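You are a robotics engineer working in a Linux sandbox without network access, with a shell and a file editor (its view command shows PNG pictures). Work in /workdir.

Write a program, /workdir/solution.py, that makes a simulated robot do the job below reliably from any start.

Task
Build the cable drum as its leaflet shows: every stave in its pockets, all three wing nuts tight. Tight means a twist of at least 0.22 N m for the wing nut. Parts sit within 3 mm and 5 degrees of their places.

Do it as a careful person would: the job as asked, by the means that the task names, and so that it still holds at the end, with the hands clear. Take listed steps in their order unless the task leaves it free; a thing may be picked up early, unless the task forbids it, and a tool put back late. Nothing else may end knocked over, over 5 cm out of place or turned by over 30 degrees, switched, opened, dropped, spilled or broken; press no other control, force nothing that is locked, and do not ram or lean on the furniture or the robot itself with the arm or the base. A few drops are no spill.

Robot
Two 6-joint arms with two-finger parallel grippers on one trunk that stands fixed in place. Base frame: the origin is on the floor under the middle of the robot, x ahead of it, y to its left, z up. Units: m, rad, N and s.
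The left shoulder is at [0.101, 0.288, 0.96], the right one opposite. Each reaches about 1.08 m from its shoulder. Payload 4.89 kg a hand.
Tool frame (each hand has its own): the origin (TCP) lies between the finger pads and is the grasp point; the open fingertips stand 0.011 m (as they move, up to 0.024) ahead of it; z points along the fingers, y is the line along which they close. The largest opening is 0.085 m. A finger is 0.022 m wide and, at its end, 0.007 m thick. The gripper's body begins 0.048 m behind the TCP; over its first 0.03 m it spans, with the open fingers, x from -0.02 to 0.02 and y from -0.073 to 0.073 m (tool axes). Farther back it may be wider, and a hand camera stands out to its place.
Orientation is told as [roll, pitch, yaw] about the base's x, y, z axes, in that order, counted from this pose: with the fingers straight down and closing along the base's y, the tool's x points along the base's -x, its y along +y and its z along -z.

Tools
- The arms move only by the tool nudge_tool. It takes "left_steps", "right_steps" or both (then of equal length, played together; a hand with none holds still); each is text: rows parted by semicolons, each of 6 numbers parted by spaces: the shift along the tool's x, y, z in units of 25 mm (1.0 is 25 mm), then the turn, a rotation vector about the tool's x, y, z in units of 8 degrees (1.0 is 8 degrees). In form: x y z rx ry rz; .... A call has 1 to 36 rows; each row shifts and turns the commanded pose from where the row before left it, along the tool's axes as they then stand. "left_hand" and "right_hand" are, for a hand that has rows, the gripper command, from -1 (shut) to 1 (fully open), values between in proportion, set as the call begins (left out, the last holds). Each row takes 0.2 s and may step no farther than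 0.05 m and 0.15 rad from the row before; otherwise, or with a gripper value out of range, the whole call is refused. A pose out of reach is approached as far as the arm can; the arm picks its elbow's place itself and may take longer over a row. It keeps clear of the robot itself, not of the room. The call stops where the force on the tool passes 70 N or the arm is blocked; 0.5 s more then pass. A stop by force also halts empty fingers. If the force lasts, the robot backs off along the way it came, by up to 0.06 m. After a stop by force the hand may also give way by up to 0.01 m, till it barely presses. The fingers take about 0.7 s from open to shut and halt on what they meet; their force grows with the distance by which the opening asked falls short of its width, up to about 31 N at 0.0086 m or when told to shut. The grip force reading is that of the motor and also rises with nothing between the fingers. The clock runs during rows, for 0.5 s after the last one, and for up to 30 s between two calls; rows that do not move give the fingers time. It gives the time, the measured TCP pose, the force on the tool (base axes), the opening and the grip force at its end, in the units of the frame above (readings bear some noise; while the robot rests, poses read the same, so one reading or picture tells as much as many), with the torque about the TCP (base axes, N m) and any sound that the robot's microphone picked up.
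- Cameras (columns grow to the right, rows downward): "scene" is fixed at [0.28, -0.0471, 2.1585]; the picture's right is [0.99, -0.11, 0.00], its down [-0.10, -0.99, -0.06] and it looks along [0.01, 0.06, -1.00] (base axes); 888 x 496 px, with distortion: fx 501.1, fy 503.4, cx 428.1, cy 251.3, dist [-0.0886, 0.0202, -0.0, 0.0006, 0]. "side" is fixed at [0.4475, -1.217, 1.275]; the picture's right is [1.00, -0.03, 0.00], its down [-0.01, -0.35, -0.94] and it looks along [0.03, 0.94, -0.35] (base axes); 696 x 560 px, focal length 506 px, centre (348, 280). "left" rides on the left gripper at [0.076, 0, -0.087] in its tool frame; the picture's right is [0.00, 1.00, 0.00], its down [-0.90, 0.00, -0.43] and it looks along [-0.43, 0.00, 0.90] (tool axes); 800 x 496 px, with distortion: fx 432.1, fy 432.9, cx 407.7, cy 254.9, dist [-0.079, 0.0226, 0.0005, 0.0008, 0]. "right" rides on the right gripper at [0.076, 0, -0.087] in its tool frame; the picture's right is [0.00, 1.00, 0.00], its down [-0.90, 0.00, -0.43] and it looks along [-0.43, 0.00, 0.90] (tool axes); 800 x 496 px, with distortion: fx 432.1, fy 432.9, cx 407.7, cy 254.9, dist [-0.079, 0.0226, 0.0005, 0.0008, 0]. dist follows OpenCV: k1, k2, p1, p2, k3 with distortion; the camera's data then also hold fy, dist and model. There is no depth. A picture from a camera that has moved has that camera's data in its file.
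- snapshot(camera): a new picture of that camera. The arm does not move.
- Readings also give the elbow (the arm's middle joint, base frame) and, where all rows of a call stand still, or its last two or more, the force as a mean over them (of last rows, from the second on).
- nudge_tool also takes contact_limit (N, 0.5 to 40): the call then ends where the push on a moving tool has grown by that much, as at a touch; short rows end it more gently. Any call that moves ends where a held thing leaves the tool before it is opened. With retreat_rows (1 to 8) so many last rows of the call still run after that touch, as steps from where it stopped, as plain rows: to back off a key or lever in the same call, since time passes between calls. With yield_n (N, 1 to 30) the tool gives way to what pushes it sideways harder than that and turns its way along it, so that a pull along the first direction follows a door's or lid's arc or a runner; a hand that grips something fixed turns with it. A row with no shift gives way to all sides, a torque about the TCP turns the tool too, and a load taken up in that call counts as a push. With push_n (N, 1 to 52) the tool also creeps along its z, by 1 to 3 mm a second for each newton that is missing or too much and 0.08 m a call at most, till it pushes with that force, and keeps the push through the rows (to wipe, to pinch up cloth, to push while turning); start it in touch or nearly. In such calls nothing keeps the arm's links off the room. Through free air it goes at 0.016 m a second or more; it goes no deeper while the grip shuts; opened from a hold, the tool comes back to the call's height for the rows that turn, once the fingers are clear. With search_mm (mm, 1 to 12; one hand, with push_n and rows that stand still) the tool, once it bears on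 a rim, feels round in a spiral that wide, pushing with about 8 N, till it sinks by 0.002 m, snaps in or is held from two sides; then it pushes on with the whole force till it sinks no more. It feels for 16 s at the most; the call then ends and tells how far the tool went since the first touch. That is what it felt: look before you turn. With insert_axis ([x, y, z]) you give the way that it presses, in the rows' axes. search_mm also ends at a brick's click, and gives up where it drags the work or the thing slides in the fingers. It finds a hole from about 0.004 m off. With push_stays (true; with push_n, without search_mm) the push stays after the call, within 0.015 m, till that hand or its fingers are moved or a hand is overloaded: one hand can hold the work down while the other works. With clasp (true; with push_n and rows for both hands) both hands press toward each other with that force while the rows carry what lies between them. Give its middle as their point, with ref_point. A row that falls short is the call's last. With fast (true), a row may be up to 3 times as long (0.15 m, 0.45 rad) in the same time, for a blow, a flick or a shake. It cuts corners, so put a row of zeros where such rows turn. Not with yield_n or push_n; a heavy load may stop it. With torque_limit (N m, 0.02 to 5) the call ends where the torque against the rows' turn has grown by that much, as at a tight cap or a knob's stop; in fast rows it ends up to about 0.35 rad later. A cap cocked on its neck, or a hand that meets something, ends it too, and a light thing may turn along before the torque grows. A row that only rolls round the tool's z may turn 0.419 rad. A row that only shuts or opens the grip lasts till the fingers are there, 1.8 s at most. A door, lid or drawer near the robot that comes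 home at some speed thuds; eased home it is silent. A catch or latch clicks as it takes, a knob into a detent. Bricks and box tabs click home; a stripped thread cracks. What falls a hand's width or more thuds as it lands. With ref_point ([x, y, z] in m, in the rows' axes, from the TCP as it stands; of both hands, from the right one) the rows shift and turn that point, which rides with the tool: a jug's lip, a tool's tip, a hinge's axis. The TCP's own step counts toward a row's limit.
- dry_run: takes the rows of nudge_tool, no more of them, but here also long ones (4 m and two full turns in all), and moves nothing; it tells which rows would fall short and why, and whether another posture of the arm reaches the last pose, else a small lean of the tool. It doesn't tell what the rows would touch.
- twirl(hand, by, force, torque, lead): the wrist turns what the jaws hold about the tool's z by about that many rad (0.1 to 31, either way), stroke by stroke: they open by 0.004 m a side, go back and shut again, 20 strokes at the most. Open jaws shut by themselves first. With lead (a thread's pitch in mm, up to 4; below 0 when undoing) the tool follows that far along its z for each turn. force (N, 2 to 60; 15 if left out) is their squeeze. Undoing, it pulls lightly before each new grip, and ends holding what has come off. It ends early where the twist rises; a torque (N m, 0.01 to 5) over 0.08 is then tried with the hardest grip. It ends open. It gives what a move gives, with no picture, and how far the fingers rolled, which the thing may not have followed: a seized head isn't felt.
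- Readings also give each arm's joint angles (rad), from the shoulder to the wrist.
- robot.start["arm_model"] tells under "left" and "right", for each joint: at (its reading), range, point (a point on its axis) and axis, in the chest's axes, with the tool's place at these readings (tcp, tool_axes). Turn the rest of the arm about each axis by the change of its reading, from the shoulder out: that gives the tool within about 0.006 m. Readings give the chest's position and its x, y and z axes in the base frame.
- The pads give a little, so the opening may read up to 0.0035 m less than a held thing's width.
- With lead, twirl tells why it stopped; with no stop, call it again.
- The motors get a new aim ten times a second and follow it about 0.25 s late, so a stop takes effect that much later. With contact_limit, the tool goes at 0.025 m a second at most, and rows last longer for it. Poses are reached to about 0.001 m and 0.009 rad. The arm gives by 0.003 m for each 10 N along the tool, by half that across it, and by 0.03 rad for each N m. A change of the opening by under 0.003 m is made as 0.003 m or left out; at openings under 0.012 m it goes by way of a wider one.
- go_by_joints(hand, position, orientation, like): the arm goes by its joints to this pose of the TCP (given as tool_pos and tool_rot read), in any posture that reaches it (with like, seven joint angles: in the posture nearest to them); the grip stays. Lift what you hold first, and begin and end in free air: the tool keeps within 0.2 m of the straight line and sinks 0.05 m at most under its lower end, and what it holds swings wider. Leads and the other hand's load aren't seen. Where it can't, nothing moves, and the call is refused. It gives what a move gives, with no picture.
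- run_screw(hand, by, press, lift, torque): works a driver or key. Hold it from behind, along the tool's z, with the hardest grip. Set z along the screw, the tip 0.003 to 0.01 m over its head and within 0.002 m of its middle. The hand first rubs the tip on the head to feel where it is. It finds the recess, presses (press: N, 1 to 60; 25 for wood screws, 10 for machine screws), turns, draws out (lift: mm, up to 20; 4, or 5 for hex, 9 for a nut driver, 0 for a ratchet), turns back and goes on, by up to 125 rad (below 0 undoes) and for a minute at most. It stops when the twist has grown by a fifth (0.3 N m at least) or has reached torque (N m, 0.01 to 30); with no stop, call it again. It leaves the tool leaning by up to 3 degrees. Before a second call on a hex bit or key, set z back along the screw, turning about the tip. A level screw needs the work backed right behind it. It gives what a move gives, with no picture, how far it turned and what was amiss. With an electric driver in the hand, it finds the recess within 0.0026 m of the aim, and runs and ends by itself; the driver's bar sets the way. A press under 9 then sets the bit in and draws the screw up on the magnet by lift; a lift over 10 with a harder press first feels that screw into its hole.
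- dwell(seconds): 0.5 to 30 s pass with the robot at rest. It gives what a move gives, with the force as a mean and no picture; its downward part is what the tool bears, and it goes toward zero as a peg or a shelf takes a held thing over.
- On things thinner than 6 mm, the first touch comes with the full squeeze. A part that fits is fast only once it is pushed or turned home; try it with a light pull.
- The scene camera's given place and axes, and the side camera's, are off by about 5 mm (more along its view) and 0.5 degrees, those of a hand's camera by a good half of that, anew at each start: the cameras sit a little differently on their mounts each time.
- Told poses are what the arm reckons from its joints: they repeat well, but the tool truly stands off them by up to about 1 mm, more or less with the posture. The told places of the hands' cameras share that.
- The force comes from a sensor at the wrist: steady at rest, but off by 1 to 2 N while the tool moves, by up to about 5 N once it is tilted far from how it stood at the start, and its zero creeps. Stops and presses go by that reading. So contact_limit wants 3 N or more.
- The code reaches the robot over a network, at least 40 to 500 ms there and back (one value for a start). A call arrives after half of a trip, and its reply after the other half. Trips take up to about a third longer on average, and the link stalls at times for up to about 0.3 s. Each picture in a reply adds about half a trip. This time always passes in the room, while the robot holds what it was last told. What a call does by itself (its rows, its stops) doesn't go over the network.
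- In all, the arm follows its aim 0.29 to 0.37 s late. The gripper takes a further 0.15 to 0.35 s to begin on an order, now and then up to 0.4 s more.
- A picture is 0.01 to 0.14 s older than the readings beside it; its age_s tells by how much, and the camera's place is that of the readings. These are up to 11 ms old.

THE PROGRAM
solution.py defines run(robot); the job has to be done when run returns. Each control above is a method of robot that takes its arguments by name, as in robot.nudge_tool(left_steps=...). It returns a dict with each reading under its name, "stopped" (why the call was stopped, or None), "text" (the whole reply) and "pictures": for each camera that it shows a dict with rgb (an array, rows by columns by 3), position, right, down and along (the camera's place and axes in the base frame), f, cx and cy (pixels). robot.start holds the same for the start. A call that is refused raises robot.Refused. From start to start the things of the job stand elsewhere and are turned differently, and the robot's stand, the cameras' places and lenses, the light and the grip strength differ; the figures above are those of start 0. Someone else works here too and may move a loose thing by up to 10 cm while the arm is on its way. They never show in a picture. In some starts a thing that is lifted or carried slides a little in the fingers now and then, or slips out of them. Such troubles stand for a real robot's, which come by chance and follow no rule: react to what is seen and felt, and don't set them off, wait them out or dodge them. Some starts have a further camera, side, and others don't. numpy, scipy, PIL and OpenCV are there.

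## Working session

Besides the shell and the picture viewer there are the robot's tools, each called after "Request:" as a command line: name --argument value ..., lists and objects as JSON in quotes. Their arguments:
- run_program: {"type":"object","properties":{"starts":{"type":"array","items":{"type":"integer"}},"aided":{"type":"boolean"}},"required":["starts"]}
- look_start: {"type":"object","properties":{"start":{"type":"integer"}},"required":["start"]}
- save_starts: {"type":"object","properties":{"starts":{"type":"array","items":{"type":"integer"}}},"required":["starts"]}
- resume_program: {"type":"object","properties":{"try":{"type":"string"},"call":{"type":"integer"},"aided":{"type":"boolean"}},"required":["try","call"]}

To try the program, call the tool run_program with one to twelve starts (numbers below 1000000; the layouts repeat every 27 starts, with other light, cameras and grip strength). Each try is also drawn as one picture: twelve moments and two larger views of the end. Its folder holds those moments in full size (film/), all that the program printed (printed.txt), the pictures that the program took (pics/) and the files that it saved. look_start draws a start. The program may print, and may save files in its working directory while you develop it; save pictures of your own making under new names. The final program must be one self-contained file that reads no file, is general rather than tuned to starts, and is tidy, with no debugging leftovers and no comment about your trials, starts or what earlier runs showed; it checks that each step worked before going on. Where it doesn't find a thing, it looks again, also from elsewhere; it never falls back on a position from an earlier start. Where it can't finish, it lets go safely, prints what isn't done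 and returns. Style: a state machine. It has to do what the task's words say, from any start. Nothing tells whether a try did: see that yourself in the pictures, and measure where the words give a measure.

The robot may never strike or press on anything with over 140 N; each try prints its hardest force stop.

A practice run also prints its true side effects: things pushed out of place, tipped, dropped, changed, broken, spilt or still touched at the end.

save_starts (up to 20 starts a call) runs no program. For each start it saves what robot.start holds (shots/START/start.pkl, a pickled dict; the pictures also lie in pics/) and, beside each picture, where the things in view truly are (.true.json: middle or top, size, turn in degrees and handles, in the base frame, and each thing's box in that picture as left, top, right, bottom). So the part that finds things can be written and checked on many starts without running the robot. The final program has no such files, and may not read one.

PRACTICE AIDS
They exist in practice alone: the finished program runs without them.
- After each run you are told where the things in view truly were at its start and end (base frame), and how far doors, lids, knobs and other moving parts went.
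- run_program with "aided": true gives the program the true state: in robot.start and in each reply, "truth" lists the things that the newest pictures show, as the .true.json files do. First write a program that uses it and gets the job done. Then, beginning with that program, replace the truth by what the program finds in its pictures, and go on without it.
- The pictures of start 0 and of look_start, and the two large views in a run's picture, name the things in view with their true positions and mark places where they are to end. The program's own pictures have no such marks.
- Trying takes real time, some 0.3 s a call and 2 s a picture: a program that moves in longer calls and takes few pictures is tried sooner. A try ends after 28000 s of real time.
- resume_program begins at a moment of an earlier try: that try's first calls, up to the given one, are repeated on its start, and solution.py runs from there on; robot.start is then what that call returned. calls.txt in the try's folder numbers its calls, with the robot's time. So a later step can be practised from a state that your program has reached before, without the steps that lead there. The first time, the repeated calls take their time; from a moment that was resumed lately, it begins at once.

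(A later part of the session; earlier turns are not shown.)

View /workdir/v/a.png

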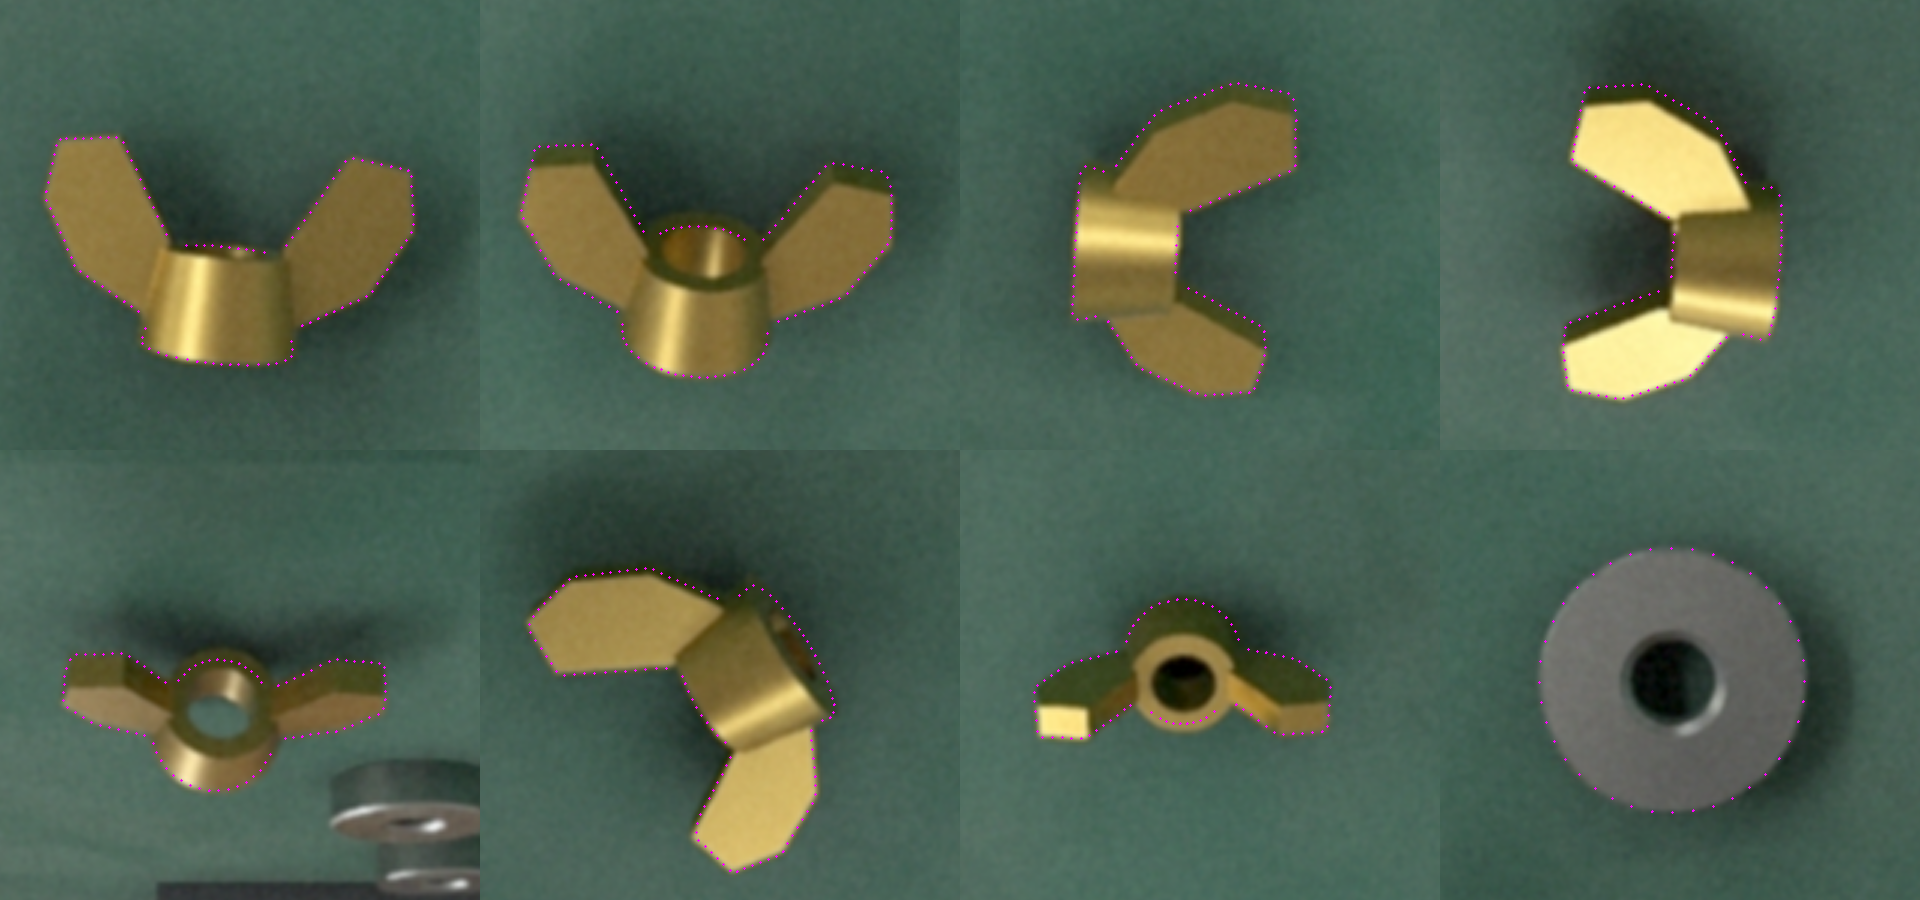

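View /workdir/v/b.png

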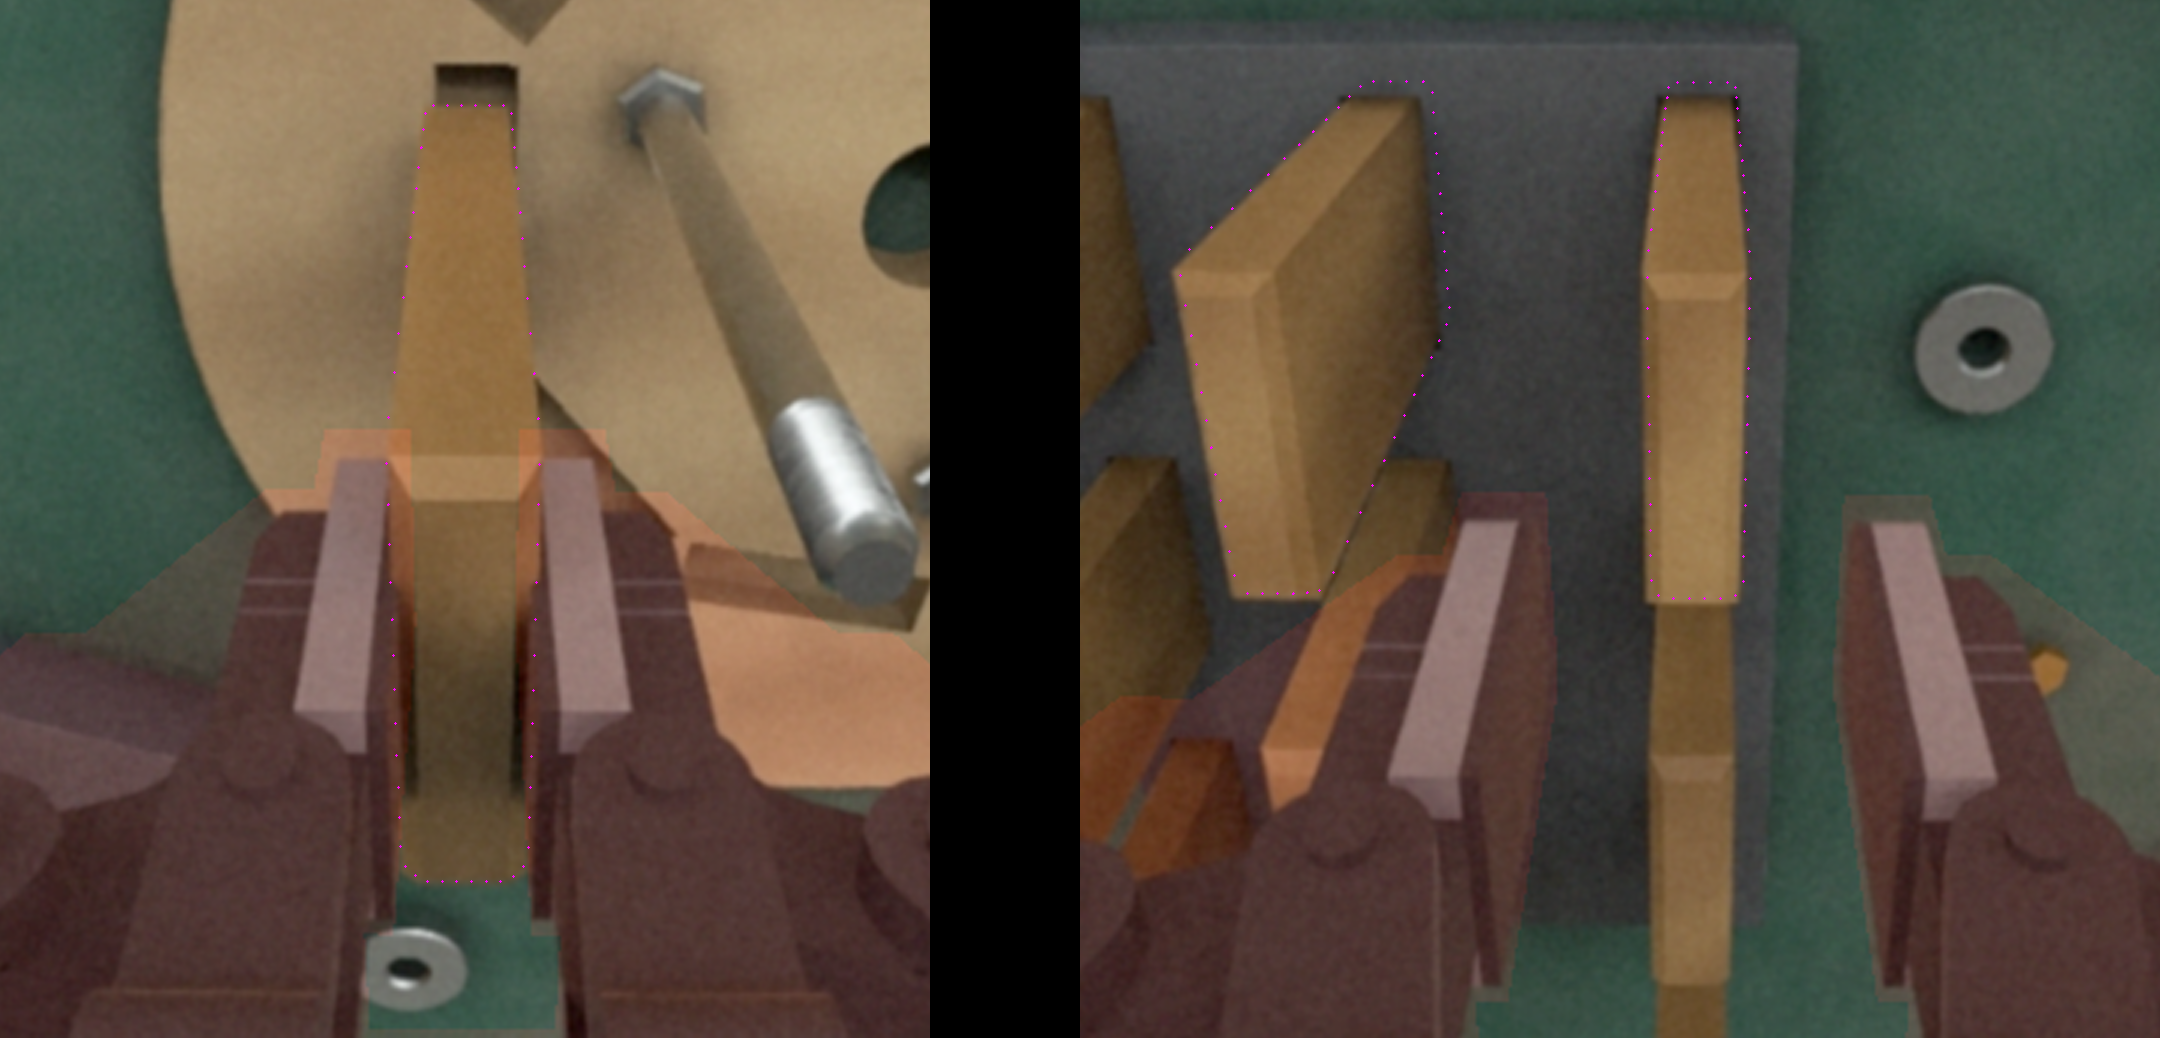

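```bash
cd /workdir; ls; ls src dev runs; wc -l src/* dev/*; cat src/a_geom.py
```

```text
dev
pics
runs
shots
solution.py
src
start0
v
dev:
base.py
lib.py
mont.py
off.py
vis0.py
vis1.py

runs:
003_start0
004_start0
005_start0
005_start17
006_start0

src:
a_geom.py
b_vision.py
  143 src/a_geom.py
  261 src/b_vision.py
   73 dev/base.py
  158 dev/lib.py
   14 dev/mont.py
   26 dev/off.py
   28 dev/vis0.py
   43 dev/vis1.py
  746 total
"""Build the cable drum: base flange, nine staves, top flange, washers, wing nuts."""
from collections import namedtuple

import cv2
import numpy as np
from scipy.spatial.transform import Rotation

deg = np.radians
EX, EY, EZ = np.eye(3)

# ---------------------------------------------------------------- the kit (m)
FLANGE_R, FLANGE_T, AXLE_R = 0.125, 0.015, 0.0128
POCKET_R, POCKET_L, POCKET_W, POCKET_D = 0.0753, 0.047, 0.0129, 0.008
BOLT_CIRCLE, BOLT_R, BOLT_H, HOLE_R, PITCH = 0.0503, 0.004, 0.117, 0.0049, 0.00125
BUSH_R, BUSH_H = 0.020, 0.016
STAVE_W, STAVE_T, STAVE_L, BEVEL, BEVEL_L = 0.046, 0.012, 0.100, 0.002, 0.004
RACK_STEP, RACK_HALF, RACK_H, RACK_FLOOR = (0.072, 0.055), (0.110, 0.080), 0.022, 0.006
WASHER_R, WASHER_T, WASHER_BORE = 0.014, 0.008, 0.005
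NUT_SPAN, NUT_R, NUT_WIDEST = 0.038, 0.008, 0.0145
COVER_H = STAVE_L - 2 * POCKET_D + FLANGE_T     # top face of the top flange over that of the base


# ---------------------------------------------------------------- poses
def rot(v):
    return Rotation.from_rotvec(v).as_matrix()


def rx(a):
    return rot(EX * a)


def ry(a):
    return rot(EY * a)


def rz(a):
    return rot(EZ * a)


def wrap(a, period=2 * np.pi):
    return (a + period / 2) % period - period / 2


def unit(v):
    return v / np.linalg.norm(v, axis=-1, keepdims=True)


def heading(v):
    return np.arctan2(v[1], v[0])


def outward(a):
    return np.array([np.cos(a), np.sin(a), 0.0])


def ring(n):
    return np.array([outward(a) for a in np.arange(n) * 2 * np.pi / n])


def apart(a, b):
    """Distance over the ground."""
    return np.linalg.norm(np.asarray(a)[..., :2] - np.asarray(b)[..., :2], axis=-1)


def swing(a, b):
    """Rotation vector of the shortest turn from direction a to direction b."""
    axis = np.cross(a, b)
    s = np.linalg.norm(axis)
    return np.zeros(3) if s < 1e-9 else axis / s * np.arctan2(s, a @ b)


class Pose:
    def __init__(self, p=(0, 0, 0), R=None):
        self.p = np.array(p, float)
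        self.R = np.eye(3) if R is None else R

    def __matmul__(self, other):
        return Pose(self.p + self.R @ other.p, self.R @ other.R)

    def __call__(self, points):
        return np.asarray(points, float) @ self.R.T + self.p

    def inv(self):
        return Pose(-self.R.T @ self.p, self.R.T)

    def moved(self, shift):
        return Pose(self.p + shift, self.R)

    def at_height(self, z):
        return Pose([self.p[0], self.p[1], z], self.R)

    def nudged(self, twist):
        return self @ Pose(twist[:3], rot(twist[3:]))

    @property
    def yaw(self):
        return heading(self.R[:, 0])


# ---------------------------------------------------------------- the robot
DOWN = np.diag([-1.0, 1.0, -1.0])
MIRROR = np.diag([1.0, -1.0, 1.0])
ARM_BASE = np.array([0.06, -0.42, 0.96])        # of the right arm; the left one mirrors it
UPPER, FORE, SIDE, WRIST, HAND = 0.425, 0.392, 0.134, 0.100, 0.242
STRETCH, ROLL_LIMIT = 0.808, 3.0
OPEN, FINGER_HALF = 0.085, 0.011
CAMERA = Pose([0.076, 0, -0.087], ry(-np.arctan2(0.4306, 0.9025)) @ rz(np.pi / 2))


def facing(yaw=0.0, tilt=0.0):
    """Fingers down, then tilted toward the heading yaw; the camera rides on the side away from it."""
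    return rz(yaw) @ ry(-tilt) @ DOWN


def fingertip(width):
    """How far the fingertips stand ahead of the TCP at this opening."""
    return np.sqrt(0.05715 ** 2 - (width / 2 - 0.0056) ** 2) - 0.0322


Posture = namedtuple("Posture", "stretch pitch bend roll wrists")


def posture(side, pose):
    """Elbow-up inverse kinematics, as far as planning needs it."""
    flip = MIRROR if side == "left" else np.eye(3)
    R = flip @ pose.R @ flip
    outer = flip @ pose.p - HAND * R[:, 2]
    w = outer - ARM_BASE
    span = np.hypot(w[0], w[1])
    pan = heading(w) - np.arcsin(min(1.0, SIDE / span))
    ahead, across = outward(pan), outward(pan + np.pi / 2)
    bend = np.arccos(np.clip(R[:, 2] @ across, -1, 1))
    dip = np.arctan2(-R[:, 2] @ ahead, -R[2, 2])
    link = ahead * np.cos(dip) - EZ * np.sin(dip)
    inner = outer - WRIST * link
    stretch = np.hypot((inner - ARM_BASE) @ ahead, inner[2] - ARM_BASE[2])
    roll = np.arctan2(R[:, 1] @ link, -R[:, 0] @ link) * (-1 if side == "left" else 1)
    return Posture(stretch, dip, bend, roll, np.array([outer, inner, inner - SIDE * across]) @ flip)


def reachable(side, pose):
    q = posture(side, pose)
    return 0.3 < q.stretch < STRETCH and abs(q.roll) < ROLL_LIMIT and 0.45 < q.bend < 2.7 and -1.2 < q.pitch < 0.9
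```

```bash
cd /workdir; cat src/b_vision.py
```

```text
# ---------------------------------------------------------------- pictures
class View:
    """One picture of a hand camera, with the camera's pose in the base frame."""

    def __init__(self, picture, tool, mount, width):
        self.rgb = cv2.GaussianBlur(picture["rgb"].astype(np.float32), (0, 0), 0.7)
        self.size = np.array(self.rgb.shape[1::-1])
        self.focal = np.array([picture["f"], picture.get("fy", picture["f"])], float)
        self.centre = np.array([picture["cx"], picture["cy"]], float)
        self.dist = np.array(picture.get("dist", np.zeros(5)), float)
        self.tool, self.camera, self.width = tool, tool @ mount, width
        self.mat = np.ones(3)                   # colour of the bench mat, scaled to a green of 1
        self.open_area = self.beside_fingers()

    def project(self, points):
        q = (np.asarray(points) - self.camera.p) @ self.camera.R
        depth = np.maximum(q[..., 2], 1e-3)
        x, y = np.clip(q[..., 0] / depth, -3, 3), np.clip(q[..., 1] / depth, -3, 3)
        r = x * x + y * y
        k1, k2, p1, p2, k3 = self.dist
        gain = 1 + r * (k1 + r * (k2 + r * k3))
        return np.stack([x * gain + 2 * p1 * x * y + p2 * (r + 2 * x * x),
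                         y * gain + p1 * (r + 2 * y * y) + 2 * p2 * x * y], -1) * self.focal + self.centre

    def on_plane(self, pixels, z):
        K = np.array([[self.focal[0], 0, self.centre[0]], [0, self.focal[1], self.centre[1]], [0, 0, 1]])
        flat = cv2.undistortPoints(np.asarray(pixels, float).reshape(-1, 1, 2), K, self.dist).reshape(-1, 2)
        rays = np.c_[flat, np.ones(len(flat))] @ self.camera.R.T
        return self.camera.p + rays * ((z - self.camera.p[2]) / np.minimum(rays[:, 2], -1e-3))[:, None]

    @staticmethod
    def sample(image, pixels):
        grid = np.asarray(pixels, np.float32)
        flat = grid.reshape(-1, grid.shape[-2], 2)
        values = cv2.remap(image, flat[..., 0], flat[..., 1], cv2.INTER_LINEAR, borderValue=0)
        return values.reshape(grid.shape[:-1] + image.shape[2:])

    def at(self, image, points):
        return self.sample(image, self.project(points))

    def fill(self, solids, grow=0):
        """Mask of convex solids, given by their corners in the base frame."""
        mask = np.zeros(self.rgb.shape[:2], np.uint8)
        for corners in solids:
            hull = cv2.convexHull(np.round(self.project(corners) * 8).astype(np.int32))
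            cv2.fillConvexPoly(mask, hull, 1, shift=3)
        return cv2.dilate(mask, np.ones((2 * grow + 1,) * 2, np.uint8)) if grow else mask

    def beside_fingers(self):
        """1 where the gripper does not stand in the picture."""
        half, tip = self.width / 2, fingertip(self.width)
        solids = []
        for s in (1, -1):
            solids.append(box((-0.011, 0.011), (s * half, s * (half + 0.0068)), (tip - 0.038, tip)))
            solids.append(np.r_[box((-0.008, 0.008), (s * (half + 0.005), s * (half + 0.012)), (tip - 0.012, tip - 0.006)),
                                box((-0.014, 0.014), (s * (half + 0.003), s * (half + 0.022)), (tip - 0.052, tip - 0.036))])
            solids.append(np.r_[box((-0.02, 0.02), (s * (half + 0.002), s * (half + 0.022)), (tip - 0.055, tip - 0.041)),
                                box((-0.02, 0.02), (s * 0.03, s * (half + 0.04)), (-0.07, -0.052))])
        area = 1 - self.fill([self.tool(s) for s in solids], 2)
        area[:3], area[-3:], area[:, :3], area[:, -3:] = 0, 0, 0, 0
        return area.astype(np.float32)

    def channel(self, name):
        """'red'; 'bare': not of the mat's colour; 'warm': wood and brass; 'colour': all three."""
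        if name == "colour":
            return self.rgb
        r, g, b = self.mat
        weights = {"red": (1, 0, 0), "bare": (1, -r / g, 0), "warm": (0.5, 0.5, -(r + g) / (2 * b))}[name]
        return self.rgb @ np.array(weights, np.float32)

    def share(self, name):
        """A channel as a share of the brightness, so that shadows do not count."""
        return cv2.GaussianBlur(self.channel(name), (0, 0), 0.8) / (cv2.GaussianBlur(self.rgb.max(2), (0, 0), 0.8) + 8)

    def warm(self):
        return (self.share("warm") > 0.2).astype(np.float32)

    def green(self):
        return ((self.share("bare") < 0.16) & (self.share("warm") < 0.2) & (self.rgb[..., 1] > 14)).astype(np.float32)


def mat_colour(view):
    """The colour of the bench mat as this camera shows it."""
    rgb = cv2.blur(view.rgb, (7, 7))[view.open_area > 0]
    redness = rgb[:, 0] / (rgb[:, 1] + 1)
    mat = rgb[(redness < 0.75) & (rgb[:, 2] < 1.05 * rgb[:, 1]) & (rgb[:, 1] > 25)]
    return np.median(mat / mat[:, 1:2], axis=0) if len(mat) > 10000 else None


# ---------------------------------------------------------------- shapes
def box(xs, ys, zs):
    return np.array([[x, y, z] for x in xs for y in ys for z in zs], float)


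def line(a, b, count, bright=(0, 0, 0), margin=0.08):
    """Points of an edge, each with the edge's direction and the way to its brighter side."""
    a, b = np.array(a, float), np.array(b, float)
    return np.array([[a + (b - a) * t, unit(b - a), bright] for t in np.linspace(margin, 1 - margin, count)])


def circle(centre, radius, count, bright):
    return np.array([[centre + e * radius, np.cross(EZ, e), bright * e] for e in ring(count)])


class Drawing:
    """A part known by fixed edges."""

    def __init__(self, channel, edges, behind_fingers=True):
        self.channel, self.fixed, self.behind_fingers = channel, np.concatenate(edges), behind_fingers

    def edges(self, view, pose):
        return self.fixed


class Solid:
    """A part known by the outline of a few convex pieces."""
    behind_fingers = True

    def __init__(self, channel, pieces, spacing=4.0):
        self.channel, self.pieces, self.spacing = channel, pieces, spacing

    def mask(self, view, pose, grow=0):
        return view.fill([pose(p) for p in self.pieces], grow)

    def edges(self, view, pose):
        eye = pose.inv()(view.camera.p)
        flats = [view.project(pose(p)).astype(np.float32) for p in self.pieces]
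        orders = [cv2.convexHull(f, returnPoints=False).ravel() for f in flats]
        found = []
        for k, (piece, flat, order) in enumerate(zip(self.pieces, flats, orders)):
            others = [f[o] for j, (f, o) in enumerate(zip(flats, orders)) if j != k]
            for i, j in zip(order, np.roll(order, -1)):
                count = int(min(12, round(np.linalg.norm(flat[j] - flat[i]) / self.spacing)))
                along = unit(piece[j] - piece[i])
                inward = unit(np.cross(along, piece[i] - eye))
                inward *= np.sign(inward @ (piece.mean(0) - piece[i]))
                for t in (np.arange(count) + 0.5) / max(count, 1):
                    pixel = tuple(map(float, flat[i] + (flat[j] - flat[i]) * t))
                    if all(cv2.pointPolygonTest(o, pixel, True) < -2 for o in others):
                        found.append([piece[i] + (piece[j] - piece[i]) * t, along, inward])
        return np.array(found).reshape(-1, 3, 3)


def pocket_edges():
    edges = []
    for e in ring(9):
        t = np.cross(EZ, e)
        for s in (1, -1):
            side, end = e * (POCKET_R + s * POCKET_W / 2), e * POCKET_R + t * s * POCKET_L / 2
            edges.append(line(side - t * POCKET_L / 2, side + t * POCKET_L / 2, 8, s * e))
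            edges.append(line(end - e * POCKET_W / 2, end + e * POCKET_W / 2, 3, s * t, 0.3))
    return edges


def finger_edges():
    """The light strip on each open finger and the far edges of its pad, in the tool frame."""
    half, tip, root = 0.0423, 0.0112, -0.0260
    edges = []
    for s in (1, -1):
        inner, outer = s * (half + 0.00143), s * (half + 0.00646)
        edges += [line((0.011, inner, root), (0.011, inner, tip - 0.002), 14, s * EY),
                  line((0.011, outer, root), (0.011, outer, tip - 0.002), 14, -s * EY),
                  line((0.011, inner, root), (0.011, outer, root), 7, EZ, 0.2),
                  line((-0.011, s * half, root), (-0.011, s * half, tip - 0.002), 14),
                  line((-0.008, s * half, tip), (0.008, s * half, tip), 7)]
    return edges


def nut_pieces():
    """Origin in the middle of the base, z up the bore, x along the wings."""
    wing = np.array([[7.3, 2.8], [15.2, 7.3], [19.0, 14.5], [18.1, 20.3], [12.0, 21.0], [5.6, 9.8]]) / 1000
    hub = np.r_[ring(20) * NUT_R, ring(20) * 0.006 + EZ * 0.010]
    return [hub] + [np.array([[s * u, v, h] for u, h in wing for v in (-0.002, 0.002)]) for s in (1, -1)]


def stave_corners():
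    """Origin in the middle, x along the width, y through the thickness, z along the length."""
    w, t, h = STAVE_W / 2, STAVE_T / 2, STAVE_L / 2
    return np.r_[box((-w, w), (-t, t), (BEVEL_L - h, h - BEVEL_L)), box((BEVEL - w, w - BEVEL), (BEVEL - t, t - BEVEL), (-h, h))]


ORIGIN = np.zeros(3)
RIM = circle(ORIGIN, FLANGE_R, 90, -1)
BASE = Drawing("red", pocket_edges() + [RIM, circle(ORIGIN, AXLE_R, 20, 1)])
COVER = Drawing("red", [RIM] + [circle(e * BOLT_CIRCLE, HOLE_R, 20, 1) for e in ring(3)])
WASHER = Drawing("bare", [circle(EZ * WASHER_T, WASHER_R - 0.0002, 40, -1)])
FINGERS = Drawing("colour", finger_edges(), behind_fingers=False)
NUT = Solid("warm", nut_pieces(), 3.0)
STAVE = Solid("warm", [stave_corners()], 5.0)


# ---------------------------------------------------------------- fitting shapes to pictures
def seek(view, shape, pose, reach):
    """Look across each of the shape's edges for the strongest step in the picture."""
    edges = shape.edges(view, pose)
    pixels = view.project(pose(edges[:, 0]))
    if len(edges) and shape.behind_fingers:
        shown = view.sample(view.open_area, pixels) > 0.99
        edges, pixels = edges[shown], pixels[shown]
    if not len(edges):
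        return np.zeros((0, 3)), np.zeros((0, 2)), np.zeros((0, 2)), 0
    along = unit(view.project(pose(edges[:, 0] + 1e-4 * edges[:, 1])) - pixels)
    normal = along[:, ::-1] * (1, -1)
    side = ((view.project(pose(edges[:, 0] + 1e-4 * edges[:, 2])) - pixels) * normal).sum(1)
    normal[side < 0] *= -1
    steps = np.arange(-reach - 1.5, reach + 1.6, 0.5)
    lines = pixels[:, None] + steps[None, :, None] * normal[:, None]
    image = view.channel(shape.channel)
    profile = np.mean([view.sample(image, lines + k * along[:, None]) for k in (-1.2, 0, 1.2)], axis=0)
    slope = profile[:, 2:] - profile[:, :-2]
    if slope.ndim == 3:
        slope = np.linalg.norm(slope, axis=2)
    rows, peak = np.arange(len(slope)), slope[:, 1:-1].argmax(1) + 1
    before, top, after = slope[rows, peak - 1], slope[rows, peak], slope[rows, peak + 1]
    offset = steps[peak + 1] + 0.25 * (before - after) / np.minimum(before - 2 * top + after, -1e-6)
    good = (top > 3.5) & (top >= before) & (top >= after)
    return edges[good, 0], (pixels + normal * offset[:, None])[good], normal[good], len(edges)


Fit = namedtuple("Fit", "pose support count")


def fit(views, shape, pose, slack, reaches=(6, 3, 2)):
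    """Move the shape onto the edges seen. slack: how far it may shift and turn along its own axes (0: not)."""
    slack = np.array(slack, float)
    free = np.eye(6)[slack > 0] * slack[slack > 0, None]
    x = np.zeros(len(free))

    def misses(x):
        now = pose.nudged(x @ free)
        return np.concatenate([((v.project(now(p)) - q) * n).sum(1) for v, (p, q, n, _) in zip(views, seen)])

    for reach in reaches:
        seen = [seek(v, shape, pose.nudged(x @ free), reach) for v in views]
        for scale in (reach / 2, reach / 3, reach / 4, reach / 4):
            r = misses(x)
            J = np.array([(misses(x + 1e-3 * e) - r) * 1e3 for e in np.eye(len(x))]).T
            weight = 0.5 / (1 + (r / scale) ** 2)
            x = x - np.linalg.solve(J.T @ (J * weight[:, None]) + np.eye(len(x)), J.T @ (r * weight) + x)
    count = int((np.abs(misses(x)) < 0.9).sum())
    return Fit(pose.nudged(x @ free), count / max(1, sum(s[3] for s in seen)), count)


def contrast(view, image, edges, poses, step):
    """For each pose, how much brighter the image is on the bright side of the edges than on the other."""
    bright, dark = edges[:, 0] + step * edges[:, 2], edges[:, 0] - step * edges[:, 2]
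    gain = view.at(image, [p(bright) for p in poses]) - view.at(image, [p(dark) for p in poses])
    return np.clip(gain, -0.1, 0.4).mean(1)


def find_mount(picture):
    """Where the camera truly sits on its hand, from the open fingers in its picture."""
    view = View(picture, Pose(), CAMERA, OPEN)
    strips = FINGERS.fixed[np.abs(FINGERS.fixed[:, 2]).sum(1) > 0]
    span = np.arange(-0.007, 0.0071, 0.0007)
    guesses = [Pose(CAMERA.R @ [x, y, z]) for x in span for y in span for z in np.arange(-0.0105, 0.011, 0.0015)]
    best = guesses[contrast(view, np.log(view.rgb.min(2) + 10), strips, guesses, 0.0008).argmax()]
    found = fit([view], FINGERS, best, [0.005] * 3 + [0.004] * 3, (4, 2, 2))
    return found.pose.inv() @ CAMERA if found.support > 0.6 else None
```

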